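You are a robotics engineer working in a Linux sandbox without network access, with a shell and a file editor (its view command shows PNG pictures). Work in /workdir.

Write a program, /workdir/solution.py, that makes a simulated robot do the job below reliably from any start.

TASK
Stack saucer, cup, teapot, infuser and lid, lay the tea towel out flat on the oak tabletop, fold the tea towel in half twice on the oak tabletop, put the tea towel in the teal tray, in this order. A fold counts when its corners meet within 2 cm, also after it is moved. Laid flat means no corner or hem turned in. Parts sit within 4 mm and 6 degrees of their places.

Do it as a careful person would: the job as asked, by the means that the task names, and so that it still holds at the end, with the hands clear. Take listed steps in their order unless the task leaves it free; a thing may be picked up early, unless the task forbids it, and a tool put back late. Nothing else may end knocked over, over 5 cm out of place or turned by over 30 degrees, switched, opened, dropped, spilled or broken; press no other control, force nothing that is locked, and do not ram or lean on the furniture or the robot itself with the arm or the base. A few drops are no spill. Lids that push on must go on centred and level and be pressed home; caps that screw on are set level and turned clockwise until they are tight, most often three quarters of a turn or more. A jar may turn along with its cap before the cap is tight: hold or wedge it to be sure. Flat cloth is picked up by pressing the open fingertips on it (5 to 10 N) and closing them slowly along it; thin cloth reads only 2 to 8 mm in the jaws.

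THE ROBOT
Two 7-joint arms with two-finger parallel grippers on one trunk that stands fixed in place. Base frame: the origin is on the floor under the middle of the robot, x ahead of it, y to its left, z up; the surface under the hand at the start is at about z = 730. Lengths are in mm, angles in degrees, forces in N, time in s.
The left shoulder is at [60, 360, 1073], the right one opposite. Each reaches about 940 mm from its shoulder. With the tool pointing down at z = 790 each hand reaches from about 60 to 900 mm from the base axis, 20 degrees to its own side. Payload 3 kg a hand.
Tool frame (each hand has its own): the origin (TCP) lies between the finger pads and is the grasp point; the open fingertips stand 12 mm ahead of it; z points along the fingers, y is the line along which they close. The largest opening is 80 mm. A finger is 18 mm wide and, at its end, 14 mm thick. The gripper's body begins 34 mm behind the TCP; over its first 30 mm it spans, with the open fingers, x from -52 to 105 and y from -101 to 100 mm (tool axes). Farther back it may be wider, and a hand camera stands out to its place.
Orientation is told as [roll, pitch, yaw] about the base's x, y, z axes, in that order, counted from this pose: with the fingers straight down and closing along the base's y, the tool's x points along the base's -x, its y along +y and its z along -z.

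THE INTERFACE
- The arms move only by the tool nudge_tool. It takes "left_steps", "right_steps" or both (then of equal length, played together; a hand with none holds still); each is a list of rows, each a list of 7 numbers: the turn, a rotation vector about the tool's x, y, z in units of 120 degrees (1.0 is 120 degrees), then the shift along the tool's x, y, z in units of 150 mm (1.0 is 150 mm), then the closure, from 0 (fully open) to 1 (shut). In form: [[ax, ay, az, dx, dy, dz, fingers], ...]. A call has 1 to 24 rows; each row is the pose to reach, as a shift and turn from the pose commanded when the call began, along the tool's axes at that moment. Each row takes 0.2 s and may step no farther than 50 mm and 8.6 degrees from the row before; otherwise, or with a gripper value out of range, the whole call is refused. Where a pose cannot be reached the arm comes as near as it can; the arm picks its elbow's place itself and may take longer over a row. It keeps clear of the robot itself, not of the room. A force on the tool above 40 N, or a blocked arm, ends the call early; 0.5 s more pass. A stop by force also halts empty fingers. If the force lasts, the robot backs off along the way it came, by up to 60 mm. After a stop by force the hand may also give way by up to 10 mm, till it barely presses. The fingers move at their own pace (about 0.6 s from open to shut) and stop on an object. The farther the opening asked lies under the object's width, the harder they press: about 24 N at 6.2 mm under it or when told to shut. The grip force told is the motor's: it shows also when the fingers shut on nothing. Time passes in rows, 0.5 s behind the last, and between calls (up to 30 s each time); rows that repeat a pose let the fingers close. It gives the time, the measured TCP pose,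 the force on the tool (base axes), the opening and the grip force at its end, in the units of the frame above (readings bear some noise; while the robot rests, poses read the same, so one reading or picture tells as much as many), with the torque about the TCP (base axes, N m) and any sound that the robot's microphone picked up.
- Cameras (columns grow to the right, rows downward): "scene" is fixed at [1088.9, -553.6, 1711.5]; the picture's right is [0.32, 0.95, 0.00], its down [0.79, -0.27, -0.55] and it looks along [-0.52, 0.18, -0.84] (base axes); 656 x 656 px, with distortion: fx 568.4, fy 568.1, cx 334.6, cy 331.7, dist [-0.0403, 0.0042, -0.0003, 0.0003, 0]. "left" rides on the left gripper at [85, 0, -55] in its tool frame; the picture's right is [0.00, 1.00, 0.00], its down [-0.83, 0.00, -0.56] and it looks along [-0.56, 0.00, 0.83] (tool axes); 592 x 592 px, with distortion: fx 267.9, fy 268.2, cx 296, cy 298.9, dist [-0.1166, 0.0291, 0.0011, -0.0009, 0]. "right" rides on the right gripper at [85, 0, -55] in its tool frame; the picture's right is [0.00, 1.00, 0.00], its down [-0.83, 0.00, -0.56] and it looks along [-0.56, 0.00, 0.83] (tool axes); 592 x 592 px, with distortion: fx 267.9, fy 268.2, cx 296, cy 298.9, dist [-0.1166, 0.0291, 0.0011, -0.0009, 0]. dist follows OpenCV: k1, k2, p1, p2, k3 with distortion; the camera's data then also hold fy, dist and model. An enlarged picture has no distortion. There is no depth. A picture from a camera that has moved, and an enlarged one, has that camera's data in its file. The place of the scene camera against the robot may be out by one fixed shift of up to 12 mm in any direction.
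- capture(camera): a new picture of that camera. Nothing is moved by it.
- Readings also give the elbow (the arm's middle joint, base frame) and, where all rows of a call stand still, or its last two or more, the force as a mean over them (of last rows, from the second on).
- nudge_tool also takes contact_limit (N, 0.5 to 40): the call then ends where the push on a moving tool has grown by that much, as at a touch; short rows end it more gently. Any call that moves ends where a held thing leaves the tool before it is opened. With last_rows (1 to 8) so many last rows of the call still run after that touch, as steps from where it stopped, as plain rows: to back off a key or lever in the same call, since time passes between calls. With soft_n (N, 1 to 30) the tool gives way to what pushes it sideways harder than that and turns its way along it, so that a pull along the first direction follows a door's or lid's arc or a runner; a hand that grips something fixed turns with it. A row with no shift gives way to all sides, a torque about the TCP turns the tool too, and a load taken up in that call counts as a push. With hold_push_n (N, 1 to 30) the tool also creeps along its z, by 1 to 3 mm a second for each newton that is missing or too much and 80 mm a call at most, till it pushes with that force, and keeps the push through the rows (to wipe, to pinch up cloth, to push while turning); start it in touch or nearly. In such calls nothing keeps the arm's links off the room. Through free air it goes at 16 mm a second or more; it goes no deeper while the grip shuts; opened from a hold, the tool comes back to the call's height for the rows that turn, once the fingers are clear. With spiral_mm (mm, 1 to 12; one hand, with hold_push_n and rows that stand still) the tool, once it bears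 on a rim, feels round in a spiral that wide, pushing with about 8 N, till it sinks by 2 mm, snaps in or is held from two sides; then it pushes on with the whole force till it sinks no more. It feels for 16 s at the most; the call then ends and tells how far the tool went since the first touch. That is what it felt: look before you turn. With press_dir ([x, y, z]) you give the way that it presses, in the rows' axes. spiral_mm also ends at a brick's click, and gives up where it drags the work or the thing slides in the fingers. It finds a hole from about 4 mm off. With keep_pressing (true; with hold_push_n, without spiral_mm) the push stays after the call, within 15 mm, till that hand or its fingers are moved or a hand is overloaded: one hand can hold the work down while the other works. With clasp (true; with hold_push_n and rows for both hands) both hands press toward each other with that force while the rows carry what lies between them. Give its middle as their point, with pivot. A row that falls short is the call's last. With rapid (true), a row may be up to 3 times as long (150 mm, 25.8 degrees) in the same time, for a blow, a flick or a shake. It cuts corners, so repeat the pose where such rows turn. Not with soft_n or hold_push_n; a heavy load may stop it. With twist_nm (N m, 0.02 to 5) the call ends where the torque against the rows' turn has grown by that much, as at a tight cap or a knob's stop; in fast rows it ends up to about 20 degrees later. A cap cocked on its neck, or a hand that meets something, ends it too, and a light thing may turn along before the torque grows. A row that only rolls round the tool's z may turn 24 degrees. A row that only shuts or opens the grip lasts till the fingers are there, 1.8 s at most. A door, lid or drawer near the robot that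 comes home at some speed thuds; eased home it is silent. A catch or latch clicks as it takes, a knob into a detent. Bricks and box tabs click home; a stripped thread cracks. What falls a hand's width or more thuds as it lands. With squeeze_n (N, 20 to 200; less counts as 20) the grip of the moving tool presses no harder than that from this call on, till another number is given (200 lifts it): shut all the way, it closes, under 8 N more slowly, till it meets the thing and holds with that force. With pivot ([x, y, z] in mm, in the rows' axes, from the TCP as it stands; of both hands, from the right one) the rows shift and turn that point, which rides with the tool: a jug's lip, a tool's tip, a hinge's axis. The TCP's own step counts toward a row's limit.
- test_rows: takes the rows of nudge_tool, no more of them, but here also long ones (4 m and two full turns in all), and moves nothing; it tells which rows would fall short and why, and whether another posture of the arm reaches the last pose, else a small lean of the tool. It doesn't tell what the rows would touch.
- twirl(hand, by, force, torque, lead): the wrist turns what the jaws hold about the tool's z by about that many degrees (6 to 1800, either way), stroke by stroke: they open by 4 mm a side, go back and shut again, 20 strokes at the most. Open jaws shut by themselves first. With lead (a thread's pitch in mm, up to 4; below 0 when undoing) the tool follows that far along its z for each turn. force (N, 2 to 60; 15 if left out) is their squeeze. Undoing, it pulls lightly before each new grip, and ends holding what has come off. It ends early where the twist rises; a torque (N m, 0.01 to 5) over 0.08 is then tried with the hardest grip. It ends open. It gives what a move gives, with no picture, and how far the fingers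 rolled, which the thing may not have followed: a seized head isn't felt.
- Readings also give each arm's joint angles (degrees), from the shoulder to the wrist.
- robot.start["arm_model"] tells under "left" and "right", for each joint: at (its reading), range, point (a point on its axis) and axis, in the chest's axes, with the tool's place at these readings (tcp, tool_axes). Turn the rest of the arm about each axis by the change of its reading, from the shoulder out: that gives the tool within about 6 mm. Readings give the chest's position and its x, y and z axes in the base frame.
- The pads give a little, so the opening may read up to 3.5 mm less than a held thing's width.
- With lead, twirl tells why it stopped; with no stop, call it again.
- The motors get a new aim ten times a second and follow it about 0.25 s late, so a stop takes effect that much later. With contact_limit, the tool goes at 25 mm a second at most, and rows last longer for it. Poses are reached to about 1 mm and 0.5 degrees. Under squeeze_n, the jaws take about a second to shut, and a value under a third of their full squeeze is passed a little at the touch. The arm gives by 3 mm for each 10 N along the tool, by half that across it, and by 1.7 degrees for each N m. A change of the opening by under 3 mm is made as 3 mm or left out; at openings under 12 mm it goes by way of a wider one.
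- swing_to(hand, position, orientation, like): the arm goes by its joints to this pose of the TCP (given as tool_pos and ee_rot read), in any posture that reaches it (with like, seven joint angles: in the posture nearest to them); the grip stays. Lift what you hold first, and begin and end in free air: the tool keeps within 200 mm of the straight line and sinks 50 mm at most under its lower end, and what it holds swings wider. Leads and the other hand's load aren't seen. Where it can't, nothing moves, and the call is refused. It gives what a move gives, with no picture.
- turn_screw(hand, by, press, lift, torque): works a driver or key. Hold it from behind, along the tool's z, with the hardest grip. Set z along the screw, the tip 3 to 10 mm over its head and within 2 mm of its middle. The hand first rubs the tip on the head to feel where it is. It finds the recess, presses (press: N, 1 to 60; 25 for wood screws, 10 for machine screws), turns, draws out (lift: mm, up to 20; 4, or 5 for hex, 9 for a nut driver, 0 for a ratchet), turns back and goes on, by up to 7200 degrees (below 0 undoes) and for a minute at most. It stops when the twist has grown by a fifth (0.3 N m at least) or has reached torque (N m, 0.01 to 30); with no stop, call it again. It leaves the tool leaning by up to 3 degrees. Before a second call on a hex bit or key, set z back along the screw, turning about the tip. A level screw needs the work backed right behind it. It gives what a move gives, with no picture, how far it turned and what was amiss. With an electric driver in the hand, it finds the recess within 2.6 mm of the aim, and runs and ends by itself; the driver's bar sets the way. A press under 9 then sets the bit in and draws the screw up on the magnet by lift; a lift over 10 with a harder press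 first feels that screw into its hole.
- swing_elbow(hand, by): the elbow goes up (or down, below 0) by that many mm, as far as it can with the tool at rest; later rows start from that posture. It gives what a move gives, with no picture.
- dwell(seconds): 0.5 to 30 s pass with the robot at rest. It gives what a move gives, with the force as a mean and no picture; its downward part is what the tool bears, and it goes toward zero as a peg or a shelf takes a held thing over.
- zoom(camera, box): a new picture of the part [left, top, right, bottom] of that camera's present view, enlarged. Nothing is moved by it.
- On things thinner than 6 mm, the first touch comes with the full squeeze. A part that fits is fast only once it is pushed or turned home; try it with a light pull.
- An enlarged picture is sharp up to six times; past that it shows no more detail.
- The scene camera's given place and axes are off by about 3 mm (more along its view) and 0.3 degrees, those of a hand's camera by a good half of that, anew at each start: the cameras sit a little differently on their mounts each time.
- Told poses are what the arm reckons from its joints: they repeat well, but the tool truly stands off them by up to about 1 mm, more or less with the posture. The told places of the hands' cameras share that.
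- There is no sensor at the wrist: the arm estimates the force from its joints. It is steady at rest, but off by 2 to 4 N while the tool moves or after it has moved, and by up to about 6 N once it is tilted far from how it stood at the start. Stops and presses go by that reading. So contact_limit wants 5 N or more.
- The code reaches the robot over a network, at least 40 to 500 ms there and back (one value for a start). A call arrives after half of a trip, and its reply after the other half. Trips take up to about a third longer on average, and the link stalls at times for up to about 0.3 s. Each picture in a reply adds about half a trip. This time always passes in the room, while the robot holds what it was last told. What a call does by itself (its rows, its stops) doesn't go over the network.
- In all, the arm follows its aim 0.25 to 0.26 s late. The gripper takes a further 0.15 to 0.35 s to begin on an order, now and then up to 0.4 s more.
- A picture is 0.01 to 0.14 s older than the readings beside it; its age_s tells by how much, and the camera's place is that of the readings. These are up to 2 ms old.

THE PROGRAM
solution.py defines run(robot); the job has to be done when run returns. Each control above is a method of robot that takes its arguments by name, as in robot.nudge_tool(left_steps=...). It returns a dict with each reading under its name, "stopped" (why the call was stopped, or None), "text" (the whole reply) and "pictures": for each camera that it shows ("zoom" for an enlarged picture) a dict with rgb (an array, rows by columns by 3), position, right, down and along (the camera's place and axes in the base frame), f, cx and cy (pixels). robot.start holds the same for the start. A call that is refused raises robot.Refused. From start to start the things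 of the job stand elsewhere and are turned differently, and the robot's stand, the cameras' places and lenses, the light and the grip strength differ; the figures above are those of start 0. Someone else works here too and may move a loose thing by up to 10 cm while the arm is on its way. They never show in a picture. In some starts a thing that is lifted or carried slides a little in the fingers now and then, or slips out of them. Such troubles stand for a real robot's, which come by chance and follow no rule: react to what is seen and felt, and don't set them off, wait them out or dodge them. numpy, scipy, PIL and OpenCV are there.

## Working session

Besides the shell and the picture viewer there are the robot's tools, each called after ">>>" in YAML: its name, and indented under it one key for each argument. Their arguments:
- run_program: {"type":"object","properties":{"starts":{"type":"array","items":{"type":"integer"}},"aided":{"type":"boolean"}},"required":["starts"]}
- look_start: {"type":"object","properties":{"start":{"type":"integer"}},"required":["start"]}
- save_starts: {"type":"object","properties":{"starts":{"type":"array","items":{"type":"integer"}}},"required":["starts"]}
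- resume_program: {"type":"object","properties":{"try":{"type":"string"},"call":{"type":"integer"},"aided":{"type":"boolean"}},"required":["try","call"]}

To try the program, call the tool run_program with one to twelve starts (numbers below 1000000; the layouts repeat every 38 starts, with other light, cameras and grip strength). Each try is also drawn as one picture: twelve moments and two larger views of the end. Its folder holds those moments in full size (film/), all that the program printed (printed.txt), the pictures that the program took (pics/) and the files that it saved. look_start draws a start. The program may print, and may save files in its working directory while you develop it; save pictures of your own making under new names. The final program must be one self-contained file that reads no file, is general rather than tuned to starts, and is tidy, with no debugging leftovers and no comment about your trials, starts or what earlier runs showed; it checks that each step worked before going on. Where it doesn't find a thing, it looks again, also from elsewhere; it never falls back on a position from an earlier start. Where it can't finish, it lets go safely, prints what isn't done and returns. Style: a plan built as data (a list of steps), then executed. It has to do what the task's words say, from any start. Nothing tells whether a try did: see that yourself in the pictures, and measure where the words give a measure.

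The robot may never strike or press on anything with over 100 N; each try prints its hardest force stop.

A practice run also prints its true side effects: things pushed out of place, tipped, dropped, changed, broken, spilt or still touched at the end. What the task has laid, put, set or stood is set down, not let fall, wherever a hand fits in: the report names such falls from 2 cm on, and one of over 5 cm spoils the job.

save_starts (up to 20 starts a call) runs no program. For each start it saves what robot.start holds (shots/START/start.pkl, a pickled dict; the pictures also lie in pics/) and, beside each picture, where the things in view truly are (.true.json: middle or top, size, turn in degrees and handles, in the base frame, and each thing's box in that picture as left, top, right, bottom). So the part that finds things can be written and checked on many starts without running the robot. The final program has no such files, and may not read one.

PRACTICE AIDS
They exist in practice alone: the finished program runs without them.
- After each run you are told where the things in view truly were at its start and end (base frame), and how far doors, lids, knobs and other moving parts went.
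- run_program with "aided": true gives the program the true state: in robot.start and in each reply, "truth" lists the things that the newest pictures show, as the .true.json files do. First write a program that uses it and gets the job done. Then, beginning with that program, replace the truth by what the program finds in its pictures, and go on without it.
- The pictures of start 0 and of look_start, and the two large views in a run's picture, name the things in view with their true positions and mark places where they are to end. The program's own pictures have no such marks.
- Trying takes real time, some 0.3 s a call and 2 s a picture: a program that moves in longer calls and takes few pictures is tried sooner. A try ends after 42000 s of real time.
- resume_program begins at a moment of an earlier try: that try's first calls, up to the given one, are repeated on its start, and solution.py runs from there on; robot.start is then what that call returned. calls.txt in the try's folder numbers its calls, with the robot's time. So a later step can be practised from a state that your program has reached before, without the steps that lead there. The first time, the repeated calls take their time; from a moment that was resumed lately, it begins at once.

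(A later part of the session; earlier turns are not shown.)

```bash
cd /workdir; cp /tmp/sol116.py solution.py; cat dev/cloth.py
```

```text
# ---------------------------------------------------------------- seeing the towel

TOWEL = np.array([392.0, 270.0])


def yellowness(view):
    red, yellow, _ = np.moveaxis(view.tones, -1, 0)
    return (ramp(yellow - red, 0.28, 0.62) * ramp(red, -0.2, -0.05)).astype(np.float32)


def outer_contour(mask):
    """The columns and rows round a mask's largest patch."""
    return max(cv2.findContours(mask.astype(np.uint8), cv2.RETR_EXTERNAL, cv2.CHAIN_APPROX_NONE)[0], key=len)[:, 0]


@dataclass
class Tip:
    """A pointed place of the outline, with ways to pinch it (a cost, the middle and the tool's yaw).

    free is its distance from the nearest notch, where another flap may begin to cover it.
    """
    point: np.ndarray
    angle: float
    pinches: list
    free: float = np.inf


class Outline:
    """The towel as it shows from above: its area, its middle, and points 2 mm apart round its rim."""
    CELL = 1.5

    def __init__(self, views, table):
        points = table.grid(TABLE_HALF[0] + 45.0, TABLE_HALF[1], self.CELL, 2.0)[:-int(45.0 / self.CELL)]
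        cover, count = pooled(views, [yellowness(view) for view in views], points)
        labels, number = ndimage.label(ndimage.binary_opening(ndimage.gaussian_filter(cover, 0.7) > 0.5))
        sizes = np.bincount(labels.ravel(), minlength=2)[1:] * self.CELL ** 2
        if sizes.max() < 1500.0:
            raise Failed("the towel was not seen")
        mask = ndimage.binary_fill_holes(labels == np.argmax(sizes) + 1)
        self.area, self.middle = mask.sum() * self.CELL ** 2, points[mask].mean(0)
        columns, rows = outer_contour(mask).T
        rim = ndimage.gaussian_filter1d(points[rows, columns], 1.0, axis=0, mode="wrap")
        length = np.cumsum(norm(rim - np.roll(rim, 1, 0)))
        chosen = np.searchsorted(length, np.arange(0.0, length[-1], 2.0))
        self.rim, self.sure = rim[chosen], ndimage.binary_erosion(count > 0, iterations=3, border_value=1)[rows, columns][chosen]
        if np.cross(self.rim, np.roll(self.rim, -1, 0))[:, 2].sum() < 0:
            self.rim, self.sure = self.rim[::-1], self.sure[::-1]
        self.rim += np.cross(unit(np.roll(self.rim, -2, 0) - np.roll(self.rim, 2, 0)), UP) * self.CELL / 2

    def angles(self, reach):
        """The inner angle at each point of the rim, between chords over so many points, and the way that halves it."""
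        ahead, behind = (unit(np.roll(self.rim, way * reach, 0) - self.rim) for way in (-1, 1))
        return (heading(behind) - heading(ahead)) % 360.0, unit(ahead + behind)

    def tips(self, depth=30.0):
        """The outline's tips, to be pinched so far from their points."""
        rim, count, (angle, halving), (bend, _) = self.rim, len(self.rim), self.angles(18), self.angles(9)
        sharpest = (angle == ndimage.minimum_filter1d(angle, 31, mode="wrap")) & (angle < 140.0)
        notches = rim[(bend == ndimage.maximum_filter1d(bend, 21, mode="wrap")) & (bend > 205.0)]
        tips, along = [], int(depth / 2)
        for i in np.flatnonzero(sharpest & ndimage.minimum_filter1d(self.sure, 31, mode="wrap")):
            pinches = []
            for way in (1, -1):
                near, middle, far, across = (rim[(i + way * k) % count] for k in (along - 11, along, along + 12, -along))
                inward = np.cross(UP, unit(far - near)) * way
                point = middle + inward * min(12.0, norm(across - middle) / 2)
                pinches += [(abs(skew) / 4.0, point, heading(inward) + skew) for skew in (0.0, -20.0, 20.0)]
            pinches += [(cost, rim[i] + halving[i] * (depth + 4.0), heading(halving[i]) + skew) for cost, skew in ((12.0, 90.0), (18.0, 0.0))]
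            tips.append(Tip(rim[i], angle[i], pinches, norm(notches - rim[i]).min(initial=np.inf)))
        return tips

    def box(self, angle):
        """The frame and the size of the rectangle that the rim follows, with u nearest to this heading."""
        centre, _, turned = cv2.minAreaRect(self.rim[:, :2].astype(np.float32))
        frame = Frame((*centre, 0.0), angle + wrap(turned - angle, 90.0))
        for _ in range(3):
            local = frame.local(self.rim)[:, :2]
            half, sides, slopes = np.abs(local).max(0), np.zeros((2, 2)), []
            for axis, sign in product((0, 1), (-1, 1)):
                on = (local[:, axis] * sign > half[axis] / 2) & (np.abs(local[:, 1 - axis]) < 0.7 * half[1 - axis])
                along, out = local[on, 1 - axis], local[on, axis]
                if on.sum() < 10:
                    return frame, 2 * half
                sides[axis, (sign + 1) // 2] = np.median(out)
                slopes.append((np.polyfit(along, out, 1)[0] * (1 if axis else -1), half[1 - axis] ** 2))
            slope = np.average(np.array(slopes)[:, 0], weights=np.array(slopes)[:, 1])
            frame = Frame(frame.at(*sides.mean(1)), frame.angle + np.degrees(np.arctan(slope)))
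        return frame, sides[:, 1] - sides[:, 0]

    def edges_across(self, frame, u, band=25.0):
        """Where the rim lies on both sides of a frame's u axis, near this place along it."""
        local = frame.local(self.rim)
        near = local[np.abs(local[:, 0] - u) < band, 1]
        if not (np.any(near < 0) and np.any(near > 0)):
            raise Failed("the towel has lost its shape")
        return np.array([np.median(near[near < 0]), np.median(near[near > 0])])

    def dents(self, frame, size):
        """How far the rim stays from each corner of a rectangle, and its deepest dent anywhere."""
        corners = frame.at(size[0] / 2 * np.array([-1, -1, 1, 1]), size[1] / 2 * np.array([-1, 1, -1, 1]), 2.0)
        return norm(self.rim - corners[:, None]).min(1), -frame.outside(size / 2, self.rim).min()

    def bluntness(self, frame, size):
        """How far the rim stays from the point where its two straight runs would meet, at each corner."""
        local, gaps = frame.local(self.rim)[:, :2], []
        for signs in product((-1, 1), repeat=2):
            inside = size / 2 - local * signs
            runs = [inside[(inside[:, axis] < 25.0) & (np.abs(inside[:, 1 - axis] - 42.0) < 17.0), axis] for axis in (0, 1)]
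            gaps.append(norm(inside - [np.median(run) for run in runs]).min() if all(map(len, runs)) else np.inf)
        return np.array(gaps)


def see_towel(job, closely=False):
    """The outline of the towel on the table. Closely takes two looks from right above it."""
    views = []
    for place in (job.towel, job.table.at(-120.0, -150.0), job.table.at(-120.0, 120.0), job.table.at(100.0, 0.0)):
        if closely and not views:
            hand = job.hover(place, 360.0)
            views.append(job.capture(hand))
            job.turn_half_round(hand)
            views.append(job.capture(hand))
        else:
            views.append(job.look(place, 430.0))
        try:
            outline = Outline(views, job.table)
        except Failed:
            continue
        job.towel = outline.middle
        note('towel', outline)
        if outline.sure.mean() > 0.97 or len(views) > 3:
            return outline
    raise Lost("the towel was not found")


def scene_width(job, frame):
    """How wide the scene camera shows the towel across a frame's u axis, near its centre, where no arm hides it."""
    view, points = job.capture("scene"), frame.grid(30.0, 220.0, 5.0, 2.0)
    cover, seen = view.sample(yellowness(view), points)
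    for hand in HANDS:
        offsets = posed_balls(hand, *job.rig.aim[hand]) - points[..., None, :]
        seen &= np.all(norm(np.cross(offsets, unit(view.origin - points)[..., None, :])) > BALLS + 15.0, -1)
    hidden = ~seen & (np.abs(frame.local(points)[..., 1]) < TOWEL[1] / 2)
    note('hidden', hidden.mean())
    return 5.0 * np.median(np.sum((cover > 0.5) & seen | hidden, 1))


def lower_tips(view, guess):
    """Rays to the lowest places of the hanging towel's outline in a picture, with the outline's angle at each.

    Cloth seen edge-on is pale, so the outline takes in whatever is faintly yellow and joins the plainly yellow part.
    """
    across = np.cross(unit(at_height(guess - view.origin, 0.0)), UP)
    points = guess + np.arange(-200.0, 200.0)[:, None] * across + np.arange(-150.0, 310.0)[:, None, None] * UP
    tones, seen = view.sample(view.tones, points)
    red, yellow, _ = np.moveaxis(tones, -1, 0)
    labels = ndimage.label(seen & (yellow - red > 0.45) & (red > -0.1))[0]
    plain = np.isin(labels, np.flatnonzero(np.bincount(labels.ravel())[1:] > 300) + 1)
    if not plain.any():
        raise Failed("the hanging towel was not seen")
    tint, away = yellow - 0.7 * np.abs(red), ndimage.distance_transform_edt(~plain)
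    faint = seen & (away < 55.0) & (tint > np.median(tint[(away > 25.0) & (away < 90.0)]) + 0.1)
    tips = []
    for mask in (plain, faint | plain):
        labels = ndimage.label(mask, np.ones((3, 3)))[0]
        rim = outer_contour(labels == np.argmax(np.bincount(labels[plain])))
        before, after = (unit(np.roll(rim, way * 14, 0) - rim) for way in (1, -1))
        angle = np.degrees(np.arccos(np.clip(np.sum(before * after, -1), -1.0, 1.0)))
        height = rim[:, 1] + angle / 8.0
        lowest = (height == ndimage.minimum_filter1d(height, 41, mode="wrap")) & (height < height.min() + 70.0)
        tips += [(unit(points[rim[i, 1], rim[i, 0]] - view.origin), angle[i])
                 for i in sorted(np.flatnonzero(lowest), key=height.take)[:3]]
    return tips


def lowest_point(views, guess):
    """The lowest place of the hanging towel on which the views agree, and whether it is plainly a corner."""
    sightings, options = [[(view.origin, *tip) for tip in lower_tips(view, guess)] for view in views], []
    for some in [sightings, *combinations(sightings, 2)]:
        for origins, rays, angles in (zip(*tips) for tips in product(*some)):
            off_ray = [np.eye(3) - np.outer(ray, ray) for ray in rays]
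            point = np.linalg.solve(sum(off_ray), sum(x @ origin for x, origin in zip(off_ray, origins)))
            apart = max(norm(x @ (point - origin)) for x, origin in zip(off_ray, origins))
            doubt = 8.0 * apart if some is sightings else 24.0 * apart + 60.0
            cost = point[2] + doubt + max(angles) / 4.0 + IMPOSSIBLE * (norm(point - guess) > 330.0)
            options.append((cost, point, doubt < 100.0 and max(angles) < 130.0))
    return min(options, key=lambda option: option[0])[1:]


# ---------------------------------------------------------------- handling cloth

@dataclass
class Grip:
    """How to pinch: the push, the fingers' gap when set down and when the pleat stands, their rise then, and the last gap.

    A hard squeeze makes layers slide on each other, so a fold's grip is gentle. A pleat that reads thinner than least,
    or gives less than the force firm, has not taken every layer; one thicker than most has doubled.
    """
    push: float
    gap: float
    narrow: float
    rise: float = 0.0
    shut: float = None
    least: float = 0.6
    most: float = np.inf
    firm: float = 0.0


NIP = Grip(9.0, 42.0, 14.0, 2.6, 0.0)
WIDE_NIP = Grip(9.0, 56.0, 16.0, 2.6, 0.0)
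ONE_LAYER = Grip(9.0, 50.0, 18.0, 3.1, 3.1)
TWO_LAYERS = Grip(16.0, 54.0, 20.0, 2.0, 1.5, 2.9, 9.0)
PRESSED = Grip(9.0, 54.0, 0.01, least=3.3, most=9.0)
SCOOP = Grip(9.0, 45.0, 18.0, 2.6, 4.0, 3.4, 7.5, 9.0)
PRESSING_LEANS = (-40.0, -30.0, -20.0, -12.0, -6.0, 0.0, 6.0, 12.0, 20.0, 30.0, 40.0)


def clear_of_trays(job, points):
    return np.minimum(job.tray.outside(TRAY_HALF, points), job.tea_tray.outside(TEA_TRAY_HALF, points))


def clear_of_china(job, points, radius=0.0):
    """How far points, or level discs round them, are from the tea things with their handles."""
    room = np.inf
    for part, placing in job.placings.items():
        reach = max([part.radius] + [r for r, _ in part.limbs]) / 2 + part.radius / 2
        beside = norm((points - placing.foot)[..., :2]) - reach - radius
        room = np.minimum(room, np.maximum(beside, points[..., 2] - placing.foot[2] - part.height))
    return room


def arm_room(job, hand, p, axes):
    """How far a whole arm stays above the trays and off the tea things."""
    undersides = posed_balls(hand, p, axes) - UP * BALLS[:, None]
    return min(clear_of_china(job, undersides, BALLS).min(), undersides[:, 2].min() - TABLE_Z - TRAY_RIM)


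def forearm_cost(job, balls):
    """A cost that grows as the wrist or the forearm nears the tea things. The balls leave some 12 mm to spare."""
    room = clear_of_china(job, balls - UP * BALLS[:, None], BALLS)[..., 3:].min(-1)
    return lacking(room, 10.0, 3.0) + (room < -12.0) * IMPOSSIBLE


def asides(stage, tilt):
    """How two hands that are close lean their tools toward each other, which keeps the arms apart.

    Hands that stand back to back, with their cameras outward, need little of that. A tilt turns both tools about the
    line from the left hand to the right one, as far as the table leaves room.
    """
    if len(stage) == 1:
        return dict.fromkeys(stage, 0.0)
    line = at_height(stage["right"][0] - stage["left"][0], 0.0)
    inward = {"left": unit(line), "right": -unit(line)}
    backs = sum(ramp(np.sum(bearing(stage[hand][1]) * inward[hand], -1), 0.8, 0.95) for hand in HANDS)
    lean = 0.36 * ramp(304.0 - 62.0 * backs - norm(line), 0.0, 55.0)
    most = 14.0 + np.degrees(np.arcsin(np.clip((stage["left"][0][..., 2] - TABLE_Z - 16.0) / 107.0, 0.0, 1.0)))
    slope = np.tan(np.radians(np.clip(tilt, -most, most)))
    return {hand: inward[hand] * (lean * np.hypot(slope, 1.0))[..., None] + np.cross(UP, unit(line)) * slope[..., None] for hand in HANDS}


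def poses_of(stage, tilt=0.0):
    return {hand: (stage[hand][0], leant_for_reach(hand, *stage[hand], aside)) for hand, aside in asides(stage, tilt).items()}


def stage_of(poses):
    return {hand: (p, yaw_of(axes)) for hand, (p, axes) in poses.items()}


def headroom(job, p, pointing, yaw):
    """How far the lower corners of the gripper's body stay above the table and off the trays."""
    camera, across = tool_sides(pointing, yaw)
    corners = np.array([p - 34.0 * pointing + x * camera + y * across for x, y, z in HAND_BODY if z == -34.0])
    heights = corners[..., 2] - TABLE_Z
    return np.min([np.maximum(frame.outside(half, corners), heights - top) for frame, half, top in (
        (job.table, TABLE_HALF, 0.0), (job.tray, TRAY_HALF, TRAY_RIM + 6.0), (job.tea_tray, TEA_TRAY_HALF, TEA_TRAY_RIM + 6.0))], (0, 1))


def stage_cost(job, stage, upright=30.0, tilt=0.0):
    """The cost of hands at places, given as {hand: (positions, yaws)} for any number of candidates at once."""
    cost, arms = 0.0, []
    for hand, aside in asides(stage, tilt).items():
        p, yaw = stage[hand]
        pointing, reached = pointing_for_reach(hand, p, aside)
        arms.append(arm_balls(hand, p, pointing, yaw))
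        cost = cost + upright * (1.0 - np.sum(pointing * unit(aside - UP), -1)) + ~reached * IMPOSSIBLE
        cost = cost + lacking(160.0 - np.abs(wrist_roll(hand, p, yaw)), 25.0, 4.0) + column_cost(arms[-1])
        room = clear_of_china(job, arms[-1][..., :6, :] - UP * 35.0, 45.0).min(-1)
        cost = cost + lacking(room, 35.0, 4.0) + lacking(room, 20.0, 1.0) + np.minimum(forearm_cost(job, arms[-1]), 300.0)
        cost = cost + lacking(headroom(job, p, pointing, yaw), 11.0, 0.3) + lacking(wrist_bend(hand, arms[-1]), -4.0, 2.5)
        for frame, half, rim in ((job.tray, TRAY_HALF, TRAY_RIM), (job.tea_tray, TEA_TRAY_HALF, TEA_TRAY_RIM)):
            cost = cost + lacking(np.maximum(frame.outside(half, p), p[..., 2] - TABLE_Z - rim + 28.0), 55.0, 1.5)
        cost = cost + lacking(p[..., 0], 230.0) + lacking(-job.table.local(p)[..., 0], 125.0 - TABLE_HALF[0], 2.0)
    return cost + crowding(*arms, *(SHOULDER[other(hand)][None] for hand in stage if len(stage) == 1))


def candidate(index, shape, stage):
    """One candidate's stage out of a stage of many."""
    return {hand: (np.broadcast_to(p, (*shape, 3))[index], np.broadcast_to(yaw, shape)[index])
            for hand, (p, yaw) in stage.items()}


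def legs_through(job, stages, tilt=0.0):
    """Legs through stages, with the tools leant for reach. Two hands turn round each other without parting.

    A tilt sets in on the way from the first stage to the second.
    """
    now, legs = stage_of(job.rig.aim), []
    for count, stage in enumerate(stages):
        rolls = {hand: [wrist_roll(hand, *now[hand]), wrist_roll(hand, *stage[hand])] for hand in stage}
        parts = max(max(abs(rolls[hand][1] - rolls[hand][0]) / 60.0, norm(p - now[hand][0]) / 170.0)
                    for hand, (p, _) in stage.items())
        for share in np.linspace(0.0, 1.0, int(parts) + 2)[1:]:
            places = {hand: now[hand][0] + (p - now[hand][0]) * share for hand, (p, _) in stage.items()}
            if len(stage) == 2:
                spans = [at_height(x["left"][0] - x["right"][0], 0.0) for x in (now, stage)]
                angle = heading(spans[0]) + wrap(heading(spans[1]) - heading(spans[0])) * share
                half = bearing(angle) * np.interp(share, (0, 1), norm(spans)) / 2
                middle = (places["left"] + places["right"]) / 2
                places = {hand: at_height(middle + half * side, places[hand][2]) for hand, side in zip(HANDS, (1, -1))}
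            legs.append(poses_of({hand: (p, np.interp(share, (0, 1), rolls[hand]) - wrist_roll(hand, p, 0.0))
                                  for hand, p in places.items()}, tilt * ramp(count + share, 1.0, 2.0)))
        now.update(stage)
    return legs


def choose(job, what, costs, legs_of):
    """The index of the cheapest candidate whose legs clear everything and pass a dry run, or nearly do."""
    order, posts, best = np.argsort(costs, axis=None), job.posts(), (IMPOSSIBLE, None)
    job.rig.raise_elbows(*HANDS)
    for flat in order[RANKS[RANKS < len(order)]]:
        index = np.unravel_index(flat, costs.shape)
        if costs[index] < best[0]:
            legs = legs_of(index)
            rows = job.rig.samples(legs, 60.0, 30.0)[1:]
            room = min((job.clearance(p, axes, 20.0, posts) for row in rows for p, axes, _ in row.values()), default=np.inf)
            short = job.rig.shortfall(legs) if room > 8.0 else np.inf
            note('choose', what[:22], costs[index], room, short, [(hand[0], job.table.local(p).astype(int), int(wrap(yaw_of(y) - job.table.angle))) for hand, (p, y) in legs[-1].items()] if short < 45 else '')
            if short < 45.0 and costs[index] + 2.0 * short < best[0]:
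                best = (costs[index] + 2.0 * short, index)
    if best[1] is None:
        raise Stuck("no way was found to " + what)
    return best[1]


def convey(job, stages, step=40.0, tilt=0.0):
    """Takes the cloth through stages and checks that the hands still have it."""
    arrived = job.rig.play(legs_through(job, stages, tilt), step=step, persist=4, slack=28.0)
    note('convey', 'towel')
    if not all(job.holds(hand) for stage in stages for hand in stage):
        raise Failed("the towel slipped out of the fingers")
    if not arrived:
        raise Stuck("the hands did not get through with the towel")


def raised(job, hands, h):
    """The stage in which the hands have risen, if need be, to a height above the table."""
    return {hand: (at_height(p, max(p[2], TABLE_Z + h)), yaw) for hand, (p, yaw) in stage_of(job.rig.aim).items() if hand in hands}


def pressing_cost(job, hand, p, axes, gap, posts):
    """A cost for how badly a hand could press on the table in a pose. No tray's rim may be near or between the fingers."""
    cost = job.pose_cost(hand, p, axes, gap, posts) + chatter_cost(hand, p, axes[:, 2])
    if cost >= IMPOSSIBLE:
        return cost
    balls, across = posed_balls(hand, p, axes), p + np.linspace(-1.0, 1.0, 11)[:, None] * axes[:, 1] * (gap / 2 + 14.0)
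    cost += (np.abs(clear_of_trays(job, across)).min() < 18.0) * IMPOSSIBLE
    return cost + lacking(wrist_bend(hand, balls), 3.0, 2.5) + forearm_cost(job, balls)


def press_poses(job, hand, ways, gap):
    """Costs and poses for setting both fingertips on the cloth, from ways to do so: a cost, the middle and the yaw."""
    posts, options = job.posts(), []
    for (extra, point, yaw), half_turn, lean in product(ways, (0.0, 180.0), PRESSING_LEANS):
        axes = tool_axes(yaw + half_turn, lean)
        p = at_height(point, TABLE_Z + 2.0 - TIP * axes[2, 2] + 9.0 * abs(axes[2, 0]))
        cost = extra + pressing_cost(job, hand, p, axes, gap, posts) + abs(lean) + lacking(30.0, abs(lean), 2.0)
        if cost < IMPOSSIBLE:
            options.append((cost + job.turn_cost(hand, p, axes) / 4, {hand: (p, axes)}))
    return options


def press_pairs(job, ways, gap):
    """The same for both hands at once, from each hand's ways."""
    options = [press_poses(job, hand, ways[hand], gap) for hand in HANDS]
    if not all(options):
        return []
    left, right = (np.array([posed_balls(hand, *poses[hand]) for _, poses in some]) for hand, some in zip(HANDS, options))
    crowds = crowding(left[:, None], right) / 2
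    return [(a[0] + b[0] + crowd, {**a[1], **b[1]})
            for (a, b), crowd in zip(product(*options), crowds.ravel()) if crowd < IMPOSSIBLE / 2]


def reachable(job, options, gap):
    """The poses of the cheapest option (cost, {hand: pose}) that a dry run finds a way to, and up from."""
    options = sorted((option for option in options if option[0] < IMPOSSIBLE), key=lambda option: option[0])
    for rank in RANKS[RANKS < len(options)]:
        poses = options[rank][1]
        job.park(*(hand for hand in HANDS if hand not in poses or rank > 2 or job.rig.twisted(hand)))
        lifted = poses_of({hand: (p + UP * 140.0, yaw_of(axes)) for hand, (p, axes) in poses.items()})
        if job.rig.can(job.legs_to(above(poses, gap)) + [poses, lifted]):
            note('reach', rank, options[rank][0], [(hand[0], job.table.local(p)[:2], yaw_of(axes) - job.table.angle, np.degrees(np.arccos(-axes[2, 2] * 0.999999))) for hand, (p, axes) in poses.items()])
            return poses
    raise Stuck("the hands do not get to the towel")


def above(poses, gap):
    return {hand: (p + UP * 60.0, axes, gap) for hand, (p, axes) in poses.items()}


def touch_down(job, poses, gap):
    """Brings the open fingertips to just above the cloth at poses ({hand: (position, axes)})."""
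    job.outline = None
    job.go(above(poses, gap))
    job.rig.play([{hand: (p + UP * h,) for hand, (p, _) in poses.items()} for h in (16.0, 9.0, 5.0)], step=24.0)


def bear(job, hands, force, narrow=None):
    """Presses the fingertips on the cloth under them and may slowly change their gap."""
    rig = job.rig
    downs, gap = {hand: -rig.aim[hand][1][2] for hand in hands}, max(rig.gap[hand] for hand in hands)
    alike = np.ptp(list(downs.values()), axis=0).max() < 0.2
    for some in [list(hands)] if alike else [[hand] for hand in hands]:
        down = [float(x) for x in unit(sum(downs[hand] for hand in some))]
        for rest in (6, 2, 2):
            legs = [dict(dict.fromkeys(some, ()), rows=rest)]
            if narrow:
                legs.append(dict(dict.fromkeys(some, (None, None, narrow)), rows=int(abs(gap - narrow) / 4.0)))
            rig.play(legs, persist=2, hold_push_n=force, press_dir=down)
            if "passed its limit" not in (rig.reading["stopped"] or ""):
                break
            rig.gap.update({hand: rig.width(hand) for hand in some})


def press(job, poses, gap, force, narrow=None):
    touch_down(job, poses, gap)
    bear(job, poses, force, narrow)


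def close_on_pleats(job, hands, grip):
    """Takes the pressure off the fingertips and closes them on the pleats that stand between them."""
    rig = job.rig
    risen = {hand: (rig.aim[hand][0] + UP * grip.rise,) for hand in hands}
    give = {hand: 0.4 * np.clip(rig.force(hand)[2], 0.0, grip.push) for hand in hands}
    rig.play([dict({hand: (risen[hand][0] + UP * give[hand],) for hand in hands}, rows=2)])
    rig.settle(*hands)
    rig.play([risen, dict(dict.fromkeys(hands, (None, None, grip.shut)), rows=3), dict.fromkeys(hands, ())], persist=2)


def has_pleat(job, hand, grip):
    return grip.least < job.rig.width(hand) < grip.most and job.rig.reading[hand + "_finger_force"] >= grip.firm


def pinch(job, poses, grip):
    """Gathers pleats under the fingertips and closes on them. Tells whether every hand has one."""
    job.cornered -= set(poses)
    press(job, poses, grip.gap, grip.push, grip.narrow)
    job.rig.settle(*poses)
    if grip.shut is not None:
        close_on_pleats(job, poses, grip)
    note('pinch', grip.narrow, [(job.rig.width(hand), job.rig.reading[hand + '_finger_force']) for hand in poses], 'towel')
    return all(has_pleat(job, hand, grip) for hand in poses)


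def smooth(job, hands, grip):
    """Smooths pleats out by opening the fingertips while they press on the cloth."""
    job.rig.play([dict.fromkeys(hands, (None, None, 12.0))])
    bear(job, hands, grip.push, grip.gap + 6.0)
    release(job, hands, grip.gap + 6.0)


def release(job, hands, gap=50.0, onward=()):
    """Opens the hands and lifts them away, after going onward through any stages, which tips the pleat over."""
    rig = job.rig
    if not hands:
        return
    job.cornered -= set(hands)
    rig.play([dict.fromkeys(hands, (None, None, gap))])
    legs = legs_through(job, onward) or [{hand: (rig.aim[hand][0] + UP * 8.0,) for hand in hands}]
    rig.play(legs + [{hand: (pose[0] + UP * 80.0,) for hand, pose in legs[-1].items()}], step=30.0, persist=2)


def stretch(job, longest):
    """Parts the hands slowly until the cloth between them is taut. Gives how far apart they then are."""
    rig = job.rig
    span = rig.aim["left"][0] - rig.aim["right"][0]
    outward = unit(span) * max(longest - norm(span), 6.0) / 2
    stage = {hand: (rig.aim[hand][0] + outward * side, yaw_of(rig.aim[hand][1])) for hand, side in zip(HANDS, (1, -1))}
    rig.play([poses_of(stage)], step=10.0, contact_limit=6.0)
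    note('stretch', norm(rig.pose("left")[0] - rig.pose("right")[0]), 'towel')
    return norm(rig.pose("left")[0] - rig.pose("right")[0])
```

```bash
cd /workdir; cat dev/fold.py
```

```text
# ---------------------------------------------------------------- folding

INSET = 21.0
SCOOP_IN = 10.5
INTO_TRAY = ((135.0, 122.0), (85.0, 125.0), (18.0, 100.0), (-43.0, 55.0), (-39.0, 28.0))
PACKET = TOWEL / 2
HEADINGS = np.arange(-180.0, 180.0, 15.0)
EDGE_LIMIT = 400.0


@dataclass
class Fold:
    """How a fold is made: the grips to try, how far in from each end and off the middle, the size that it gives, how far
    the hems brush the table before they trail, and the ways to lay it down (a tilt, and whether over the table's edge).

    The half that comes to lie below takes the longer way round the bend at the table, so it is given more cloth.
    Tools that are tilted toward the trailing cloth add a bend the other way, which also evens that out.
    """
    grips: tuple
    insets: tuple
    bias: float
    size: np.ndarray
    brush: float
    manners: tuple

    def on_top(self):
        """The crease's way down, as distances back from its end and heights."""
        low = 1.17 * self.size[0] - 42.0
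        return ((low + self.brush + 30.0, low + 30.0), (low + self.brush + 10.0, low + 7.0), (low + 10.0, low - 12.0),
                (0.45 * low, 0.6 * low), (0.0, 27.0), (-45.0, 35.0))

    def over_edge(self, edge, level=58.0):
        """The same with the hems hung beyond an edge so far back and drawn up over it, which tucks no corner under."""
        return ((edge + 32.0, self.size[0] + 22.0), (edge + 32.0, level + 22.0), (edge - 40.0, level + 2.0),
                (22.0, level - 2.0), (0.0, 27.0), (-45.0, 35.0))


ON_TOP = ((35.0, False), (24.0, False), (10.0, False))
FIRST_FOLD = Fold((ONE_LAYER, ONE_LAYER), (INSET, INSET), 0.0, TOWEL / (2, 1) + 4.0, 55.0, ON_TOP)
SECOND_FOLD = Fold((TWO_LAYERS, TWO_LAYERS, PRESSED, TWO_LAYERS, PRESSED), (INSET + 5.0, INSET - 4.0), 2.5, PACKET[::-1] + 4.0,
                   85.0, ((35.0, True), (22.0, True), *ON_TOP))


def off_free_table(job, points, margin):
    """A cost for cloth that lies at these points, near a tray or the table's edge."""
    room = np.minimum(clear_of_trays(job, points), -job.table.outside(TABLE_HALF, points))
    return lacking(room, margin, 3.0) + lacking(job.tray.outside(TRAY_HALF, points), 2.0 * margin, 5.0)


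def piece_cost(job, middles, angles, size):
    """The same for whole rectangles of this size, with their first side along the headings."""
    return np.max([off_free_table(job, middles + bearing(angles) * u * size[0] + bearing(angles + 90.0) * v * size[1], 16.0)
                   for u, v in product((-0.5, 0.0, 0.5), repeat=2)], 0)


def creasing_cost(job, middles, angles, length):
    """How badly the hands, at best back to back, could pinch the ends of lines of this length."""
    costs = []
    for line, facing in product((angles, angles + 180.0), (0.0, 180.0)):
        half, places = bearing(line) * (length / 2 - INSET), at_height(middles, TABLE_Z + 22.0)
        stage = {"left": (places - half, line + facing), "right": (places + half, line + 180.0)}
        chatter = sum(chatter_cost(hand, p - half * side / 3) for side, (hand, (p, _)) in zip((1, -1), stage.items()))
        costs.append(stage_cost(job, stage, 300.0) + chatter + facing / 3.0)
    return np.min(costs, 0)


def move_towel(job, frame, goal):
    """Slides the towel by its middle from one frame to another, by at most a quarter turn at a time, and looks at it there."""
    turned = wrap(goal.angle - frame.angle)
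    if abs(turned) > 100.0:
        halfway = Frame(goal.centre, frame.angle + turned / 2)
        move_towel(job, frame, halfway)
        return move_towel(job, job.outline.box(halfway.angle)[0], goal)
    slide(job, [(0.0, frame.centre, frame.angle + yaw) for yaw in (0.0, 90.0)], goal.centre - frame.centre, turned)
    job.towel, job.crease = goal.centre, goal.angle
    job.outline = see_towel(job, closely=True); miss(job, 'slid')


def check_fold(job, wanted, dent=14.0):
    """Checks that the towel's outline is the rectangle that a fold of this size gives."""
    frame, size = job.outline.box(job.crease)
    corners, deepest = job.outline.dents(frame, size)
    note('fold', job.table.local(job.towel), job.table.local(frame.centre), frame.angle - job.table.angle, size, corners, deepest, job.outline.area / wanted.prod(), np.ptp(job.outline.edges_across(frame, 30.0 - size[0] / 2, 15.0)), 'towel'); miss(job, 'fold'); study(job)
    if np.any(np.abs(size - wanted) > (11.5, 15.0)) or corners.max() > dent or deepest > dent - 2.0:
        raise Failed("the towel's edges do not meet")


def line_options(job, ends):
    """Costs and poses for pinching both ends of a line, at best square to it and with the hands back to back."""
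    angle, options = heading(ends[1] - ends[0]), []
    ways = [[(0.3 * skew ** 2, end, angle + skew) for skew in (0.0, -9.0, 9.0, -18.0, 18.0)] for end in ends]
    for order in (ways, ways[::-1]):
        for cost, poses in press_pairs(job, dict(zip(HANDS, order)), TWO_LAYERS.gap):
            facing = sum(np.dot(axes[:, 0], np.mean(ends, 0) - p) > 0.0 for p, axes in poses.values())
            options.append((cost + 15.0 * facing, poses))
    return options


def bring_within_reach(job, reluctance, tried):
    """Slides the towel to where both hands can pinch its middle line, if that is so much easier than where it lies.

    It is kept away from the frames that were tried in vain.
    """
    frame, size = job.outline.box(job.crease)
    middles, angles = job.table.grid(200.0, 100.0, 20.0)[:, :, None], frame.angle + np.array([*np.arange(-90.0, 91.0, 15.0), -8.0, 8.0])
    moving = reluctance + piece_cost(job, middles, angles, size) + norm(middles - frame.centre) / 10.0 + np.abs(angles - frame.angle) / 5.0
    for place in tried:
        moving += lacking(norm(middles - place.centre) + 2.0 * np.abs(wrap(angles - place.angle)), 70.0, 3.0)
    order = np.argsort(moving + creasing_cost(job, middles, angles, size[0]), axis=None)[RANKS[:11]]
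    places = [(0.0, frame)] * (not tried) + [(moving[i, j, k], Frame(middles[i, j, 0], angles[k])) for i, j, k in zip(*np.unravel_index(order, moving.shape))]
    options = []
    for cost, there in places:
        if not options or cost < options[0][0] + 60.0:
            pinches = line_options(job, there.at(np.array([-1.0, 1.0]) * (size[0] / 2 - INSET), 0.0))
            options += [(cost + min(more for more, _ in pinches), there, pinches)] if pinches else []
    for cost, there, pinches in sorted(options, key=lambda option: option[0]):
        with suppress(Stuck):
            reachable(job, sorted(pinches, key=lambda option: option[0])[:3], TWO_LAYERS.gap)
            break
    else:
        raise Failed("no place was found to fold the towel")
    note('within', cost, job.table.local(there.centre), there.angle - job.table.angle, there is frame)
    if there is not frame:
        move_towel(job, frame, there)


def plan_fold(job, way, outlook, tilt, over_edge):
    """Chooses how the hands, as they stand, lay the fold down: the lay and its path. outlook gives the costs of what follows."""
    aim = job.rig.aim
    line = aim["right"][0] - aim["left"][0]
    span = norm(line)
    headings, sides = ((-90.0,), (-1.0,)) if over_edge else (HEADINGS, (1.0, -1.0))
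    pitch = 10.0 if over_edge else 20.0
    grid = np.meshgrid(np.arange(-260.0, 201.0, 20.0), np.arange(-160.0, 141.0, pitch), headings, sides)
    u, v, angle, side = (x.ravel() for x in grid)
    grips = [yaw_of(aim[hand][1]) - heading(line) for hand in HANDS]
    lays = Lays(*job.table.at(u, v).T[:2], job.table.angle + angle, side, *grips)

    def path_of(lays):
        return way.over_edge(job.table.local(lays.at(0.0, 0.0))[..., 0] + TABLE_HALF[0]) if over_edge else way.on_top()

    turned, swept = np.abs(wrap(lays.angle - heading(line))), way.size[0] if over_edge else way.on_top()[1][0]
    costs = turned / 6.0 + norm(lays.at(0.0, swept) - at_height(aim["left"][0] + line / 2, TABLE_Z)) / 25.0
    costs += piece_cost(job, lays.at(0.0, (swept - 10.0) / 2), lays.angle, (span + 2 * INSET, swept + 10.0))
    if over_edge:
        costs += lacking(clear_of_trays(job, job.table.at(-150.0, v)), span / 2 + INSET + 16.0, 3.0)
        costs += IMPOSSIBLE * (u + TABLE_HALF[0] < way.size[0] + 24.0)
    best = np.flatnonzero((costs < 100.0) & (turned < 125.0))
    if not len(best):
        raise Stuck("no room was found to lay the fold down")
    lays = lays[best]
    stages = lays.stages(span, path_of(lays))
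    costs = costs[best] + sum(stage_cost(job, stages[i], upright, tilt * lays.side)
                              for i, upright in ((0, 50.0), (2 - over_edge, 300.0), (3, 120.0), (4, 150.0), (5, 10.0))) / 2
    for hand in HANDS:
        roll = wrist_roll(hand, *stages[0][hand]) - wrist_roll(hand, aim[hand][0], yaw_of(aim[hand][1]))
        costs += IMPOSSIBLE * (np.abs(roll) > 170.0)
    costs += outlook(lays.at(0.0, way.size[0] / 2 - 20.0), lays.onward())
    costs += IMPOSSIBLE * (over_edge & (costs > EDGE_LIMIT))
    lift = raised(job, HANDS, way.size[0] + 27.0)
    lay = lays[choose(job, "lay the fold down", costs,
                      lambda i: legs_through(job, [lift] + lays[i].stages(span, path_of(lays[i])), tilt * lays[i].side))]
    return lay, path_of(lay)


def lay_fold(job, poses, lay, path, tilt):
    """Lifts the line that was pinched at these poses, till both halves hang together, and lays them down."""
    lift = {hand: (at_height(p, TABLE_Z + path[0][1] + 5.0), yaw) for hand, (p, yaw) in stage_of(poses).items()}
    *stages, tipping = lay.stages(norm(lift["left"][0] - lift["right"][0]), path)
    convey(job, [lift] + stages, 28.0, tilt * lay.side); miss(job, 'down', lay.onward()); variants(job, lay, path, tilt, norm(lift["left"][0] - lift["right"][0]))
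    release(job, HANDS, 24.0, [tipping])


def prepare_fold(job, way, outlook, grip):
    """Takes the hands over the ends of the middle line. Gives the poses to pinch at, and the lay, path and tilt for the fold."""
    frame, size = job.outline.box(job.crease)
    places = (size[0] / 2 - np.array(way.insets)) * (-1.0, 1.0)
    ends = [frame.at(u, job.outline.edges_across(frame, u * 0.8).mean()) for u in places]
    note('ends', [job.table.local(e) for e in ends], 'towel')
    poses = reachable(job, line_options(job, ends), grip.gap)
    job.go(above(poses, grip.gap))
    for tilt, over_edge in way.manners:
        with suppress(Stuck):
            lay, path = plan_fold(job, way, outlook, tilt, over_edge)
            shift = bearing(heading(poses["right"][0] - poses["left"][0]) + 90.0 * lay.side) * way.bias
            return {hand: (p + shift, axes) for hand, (p, axes) in poses.items()}, lay, path, tilt
    raise Stuck("no way was found to lay the fold down")


def fold(job, way, outlook, reluctance):
    """Folds the towel on the middle line that runs along job.crease, and checks the outline that this gives.

    Pleats that have not taken every layer, or have doubled, are smoothed out and made again. Where the arms find no
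    way, the towel is slid elsewhere.
    """
    grips, tried = list(way.grips), []
    bring_within_reach(job, reluctance, tried)
    while grips and len(tried) < 3:
        try:
            poses, lay, path, tilt = prepare_fold(job, way, outlook, grips[0])
        except Stuck:
            tried.append(job.outline.box(job.crease)[0]); note('CRAMPED')
            job.park(*HANDS)
            bring_within_reach(job, reluctance, tried)
            continue
        note('tilt', tilt, 'edge' if path[0][0] == path[1][0] else 'top', job.table.local(lay.at(0.0, 0.0)))
        if pinch(job, poses, grips[0]):
            break
        miss(job, 'thin')
        smooth(job, HANDS, grips.pop(0))
        job.outline = see_towel(job, closely=True); miss(job, 'smoothed')
    else:
        raise Failed("the towel's middle line was not gripped")
    miss(job, 'pinched', heading(poses["right"][0] - poses["left"][0]) - 90.0 * lay.side)
    job.crease = float(lay.onward())
    lay_fold(job, poses, lay, path, tilt)
    job.towel = lay.at(0.0, way.size[0] / 2 - 20.0)
    job.outline = see_towel(job, closely=True)
    check_fold(job, way.size)


def fold_across(job):
    """Folds the flat towel so that its short edges meet, at best with its far end on top, since that may curl up."""
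    def outlook(middles, creases):
        return np.minimum(creasing_cost(job, middles, creases, PACKET[0]), 80.0) + 10.0 * bearing(creases) @ job.table.u + 10.0

    job.crease = job.table.angle + 90.0
    fold(job, FIRST_FOLD, outlook, 160.0)


def tray_frame(job):
    """The teal tray's frame, with v pointing to the free part of the table."""
    return Frame(job.tray.centre, job.table.angle + wrap(job.tray.angle - job.table.angle, 180.0))


def tray_hand(job):
    return min(HANDS, key=lambda hand: norm(job.tray.centre - SHOULDER[hand]))


def boarding_cost(job, middles, creases):
    """How badly packets lie for being taken by the crease and drawn into the tray."""
    tray, grips = tray_frame(job), middles + bearing(creases) * (PACKET[1] / 2 - SCOOP_IN)
    along, back, _ = np.moveaxis(tray.local(grips), -1, 0)
    cost = np.minimum(np.abs(wrap(creases - tray.angle + 90.0)) / 2.0, 25.0) + np.hypot(along, back - 170.0) / 15.0
    return cost + lacking(back, 162.0, 3.0) + np.minimum(chatter_cost(tray_hand(job), grips), 90.0) / 3


def fold_again(job):
    """Folds the towel at right angles to its first crease."""
    fold(job, SECOND_FOLD, partial(boarding_cost, job), 60.0)


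def board_tray(job, tray):
    """Takes the packet by its last crease and draws it over the rim into the tray. Tells whether it was gripped."""
    hand, (frame, size) = tray_hand(job), job.outline.box(job.crease)
    places = tray.at(np.arange(-100.0, 101.0, 20.0), 235.0)
    costs = boarding_cost(job, places, tray.angle - 90.0)
    note('boarding', boarding_cost(job, frame.centre, frame.angle), costs.min(), tray.local(frame.centre), wrap(frame.angle - tray.angle + 90.0))
    if boarding_cost(job, frame.centre, frame.angle) > costs.min() + 16.0:
        move_towel(job, frame, Frame(places[np.argmin(costs)], tray.angle - 90.0))
        frame, size = job.outline.box(job.crease)
    grip = frame.at(size[0] / 2 - SCOOP_IN, 0.0)
    along, back, _ = tray.local(grip)
    path = [tray.at(along, max(back - 60.0, 160.0), 120.0)] + [tray.at(0.0, v, h) for v, h in INTO_TRAY]

    def stages_of(poses):
        p, yaw = stage_of(poses)[hand]
        return [{hand: (p + UP * 25.0, yaw)}] + [{hand: (q, yaw + tray.angle - 90.0 - frame.angle)} for q in path]

    options = press_poses(job, hand, [(0.0, grip, frame.angle + 90.0)], SCOOP.gap)
    poses = reachable(job, [(cost + sum(stage_cost(job, x) for x in stages_of(poses)[1:5]), poses) for cost, poses in options], SCOOP.gap)
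    stages = stages_of(poses)
    gripped = pinch(job, poses, SCOOP)
    miss(job, 'scoop')
    if gripped:
        job.rig.play(legs_through(job, stages[:1]), step=20.0, persist=2)
        gripped = job.rig.reading[hand + "_finger_force"] > SCOOP.firm / 2
        note('lifted', job.rig.width(hand), job.rig.reading[hand + "_finger_force"])
        convey(job, stages[1:] if gripped else [stage_of(poses)], step=20.0); miss(job, 'in'); note('carried', job.rig.width(hand), job.rig.reading[hand + "_finger_force"])
    if gripped:
        job.towel = tray.centre
    release(job, [hand], 26.0)
    return gripped


def put_away(job):
    """Puts the packet in the tray and checks that it lies there as it was folded.

    A crease that gives no grip on all four layers has a loose outer loop, so the corners of that packet do not meet.
    """
    see_tray(job)
    tray = tray_frame(job)
    for _ in range(2):
        if board_tray(job, tray):
            break
        job.outline = see_towel(job, closely=True)
        check_fold(job, SECOND_FOLD.size)
    else:
        raise Failed("the packet was not gripped")
    job.outline = see_towel(job, closely=True)
    frame, size = job.outline.box(tray.angle - 90.0)
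    note('tray', tray.local(job.outline.rim).min(0)[:2], tray.local(job.outline.rim).max(0)[:2], size, *job.outline.dents(frame, size), 'towel'); miss(job, 'tray'); study(job)
    if tray.outside(TRAY_HALF, job.outline.rim).max() > 3.0:
        raise Failed("the towel does not lie inside the tray")
    job.crease = tray.angle - 90.0
    check_fold(job, SECOND_FOLD.size, 10.5)
```

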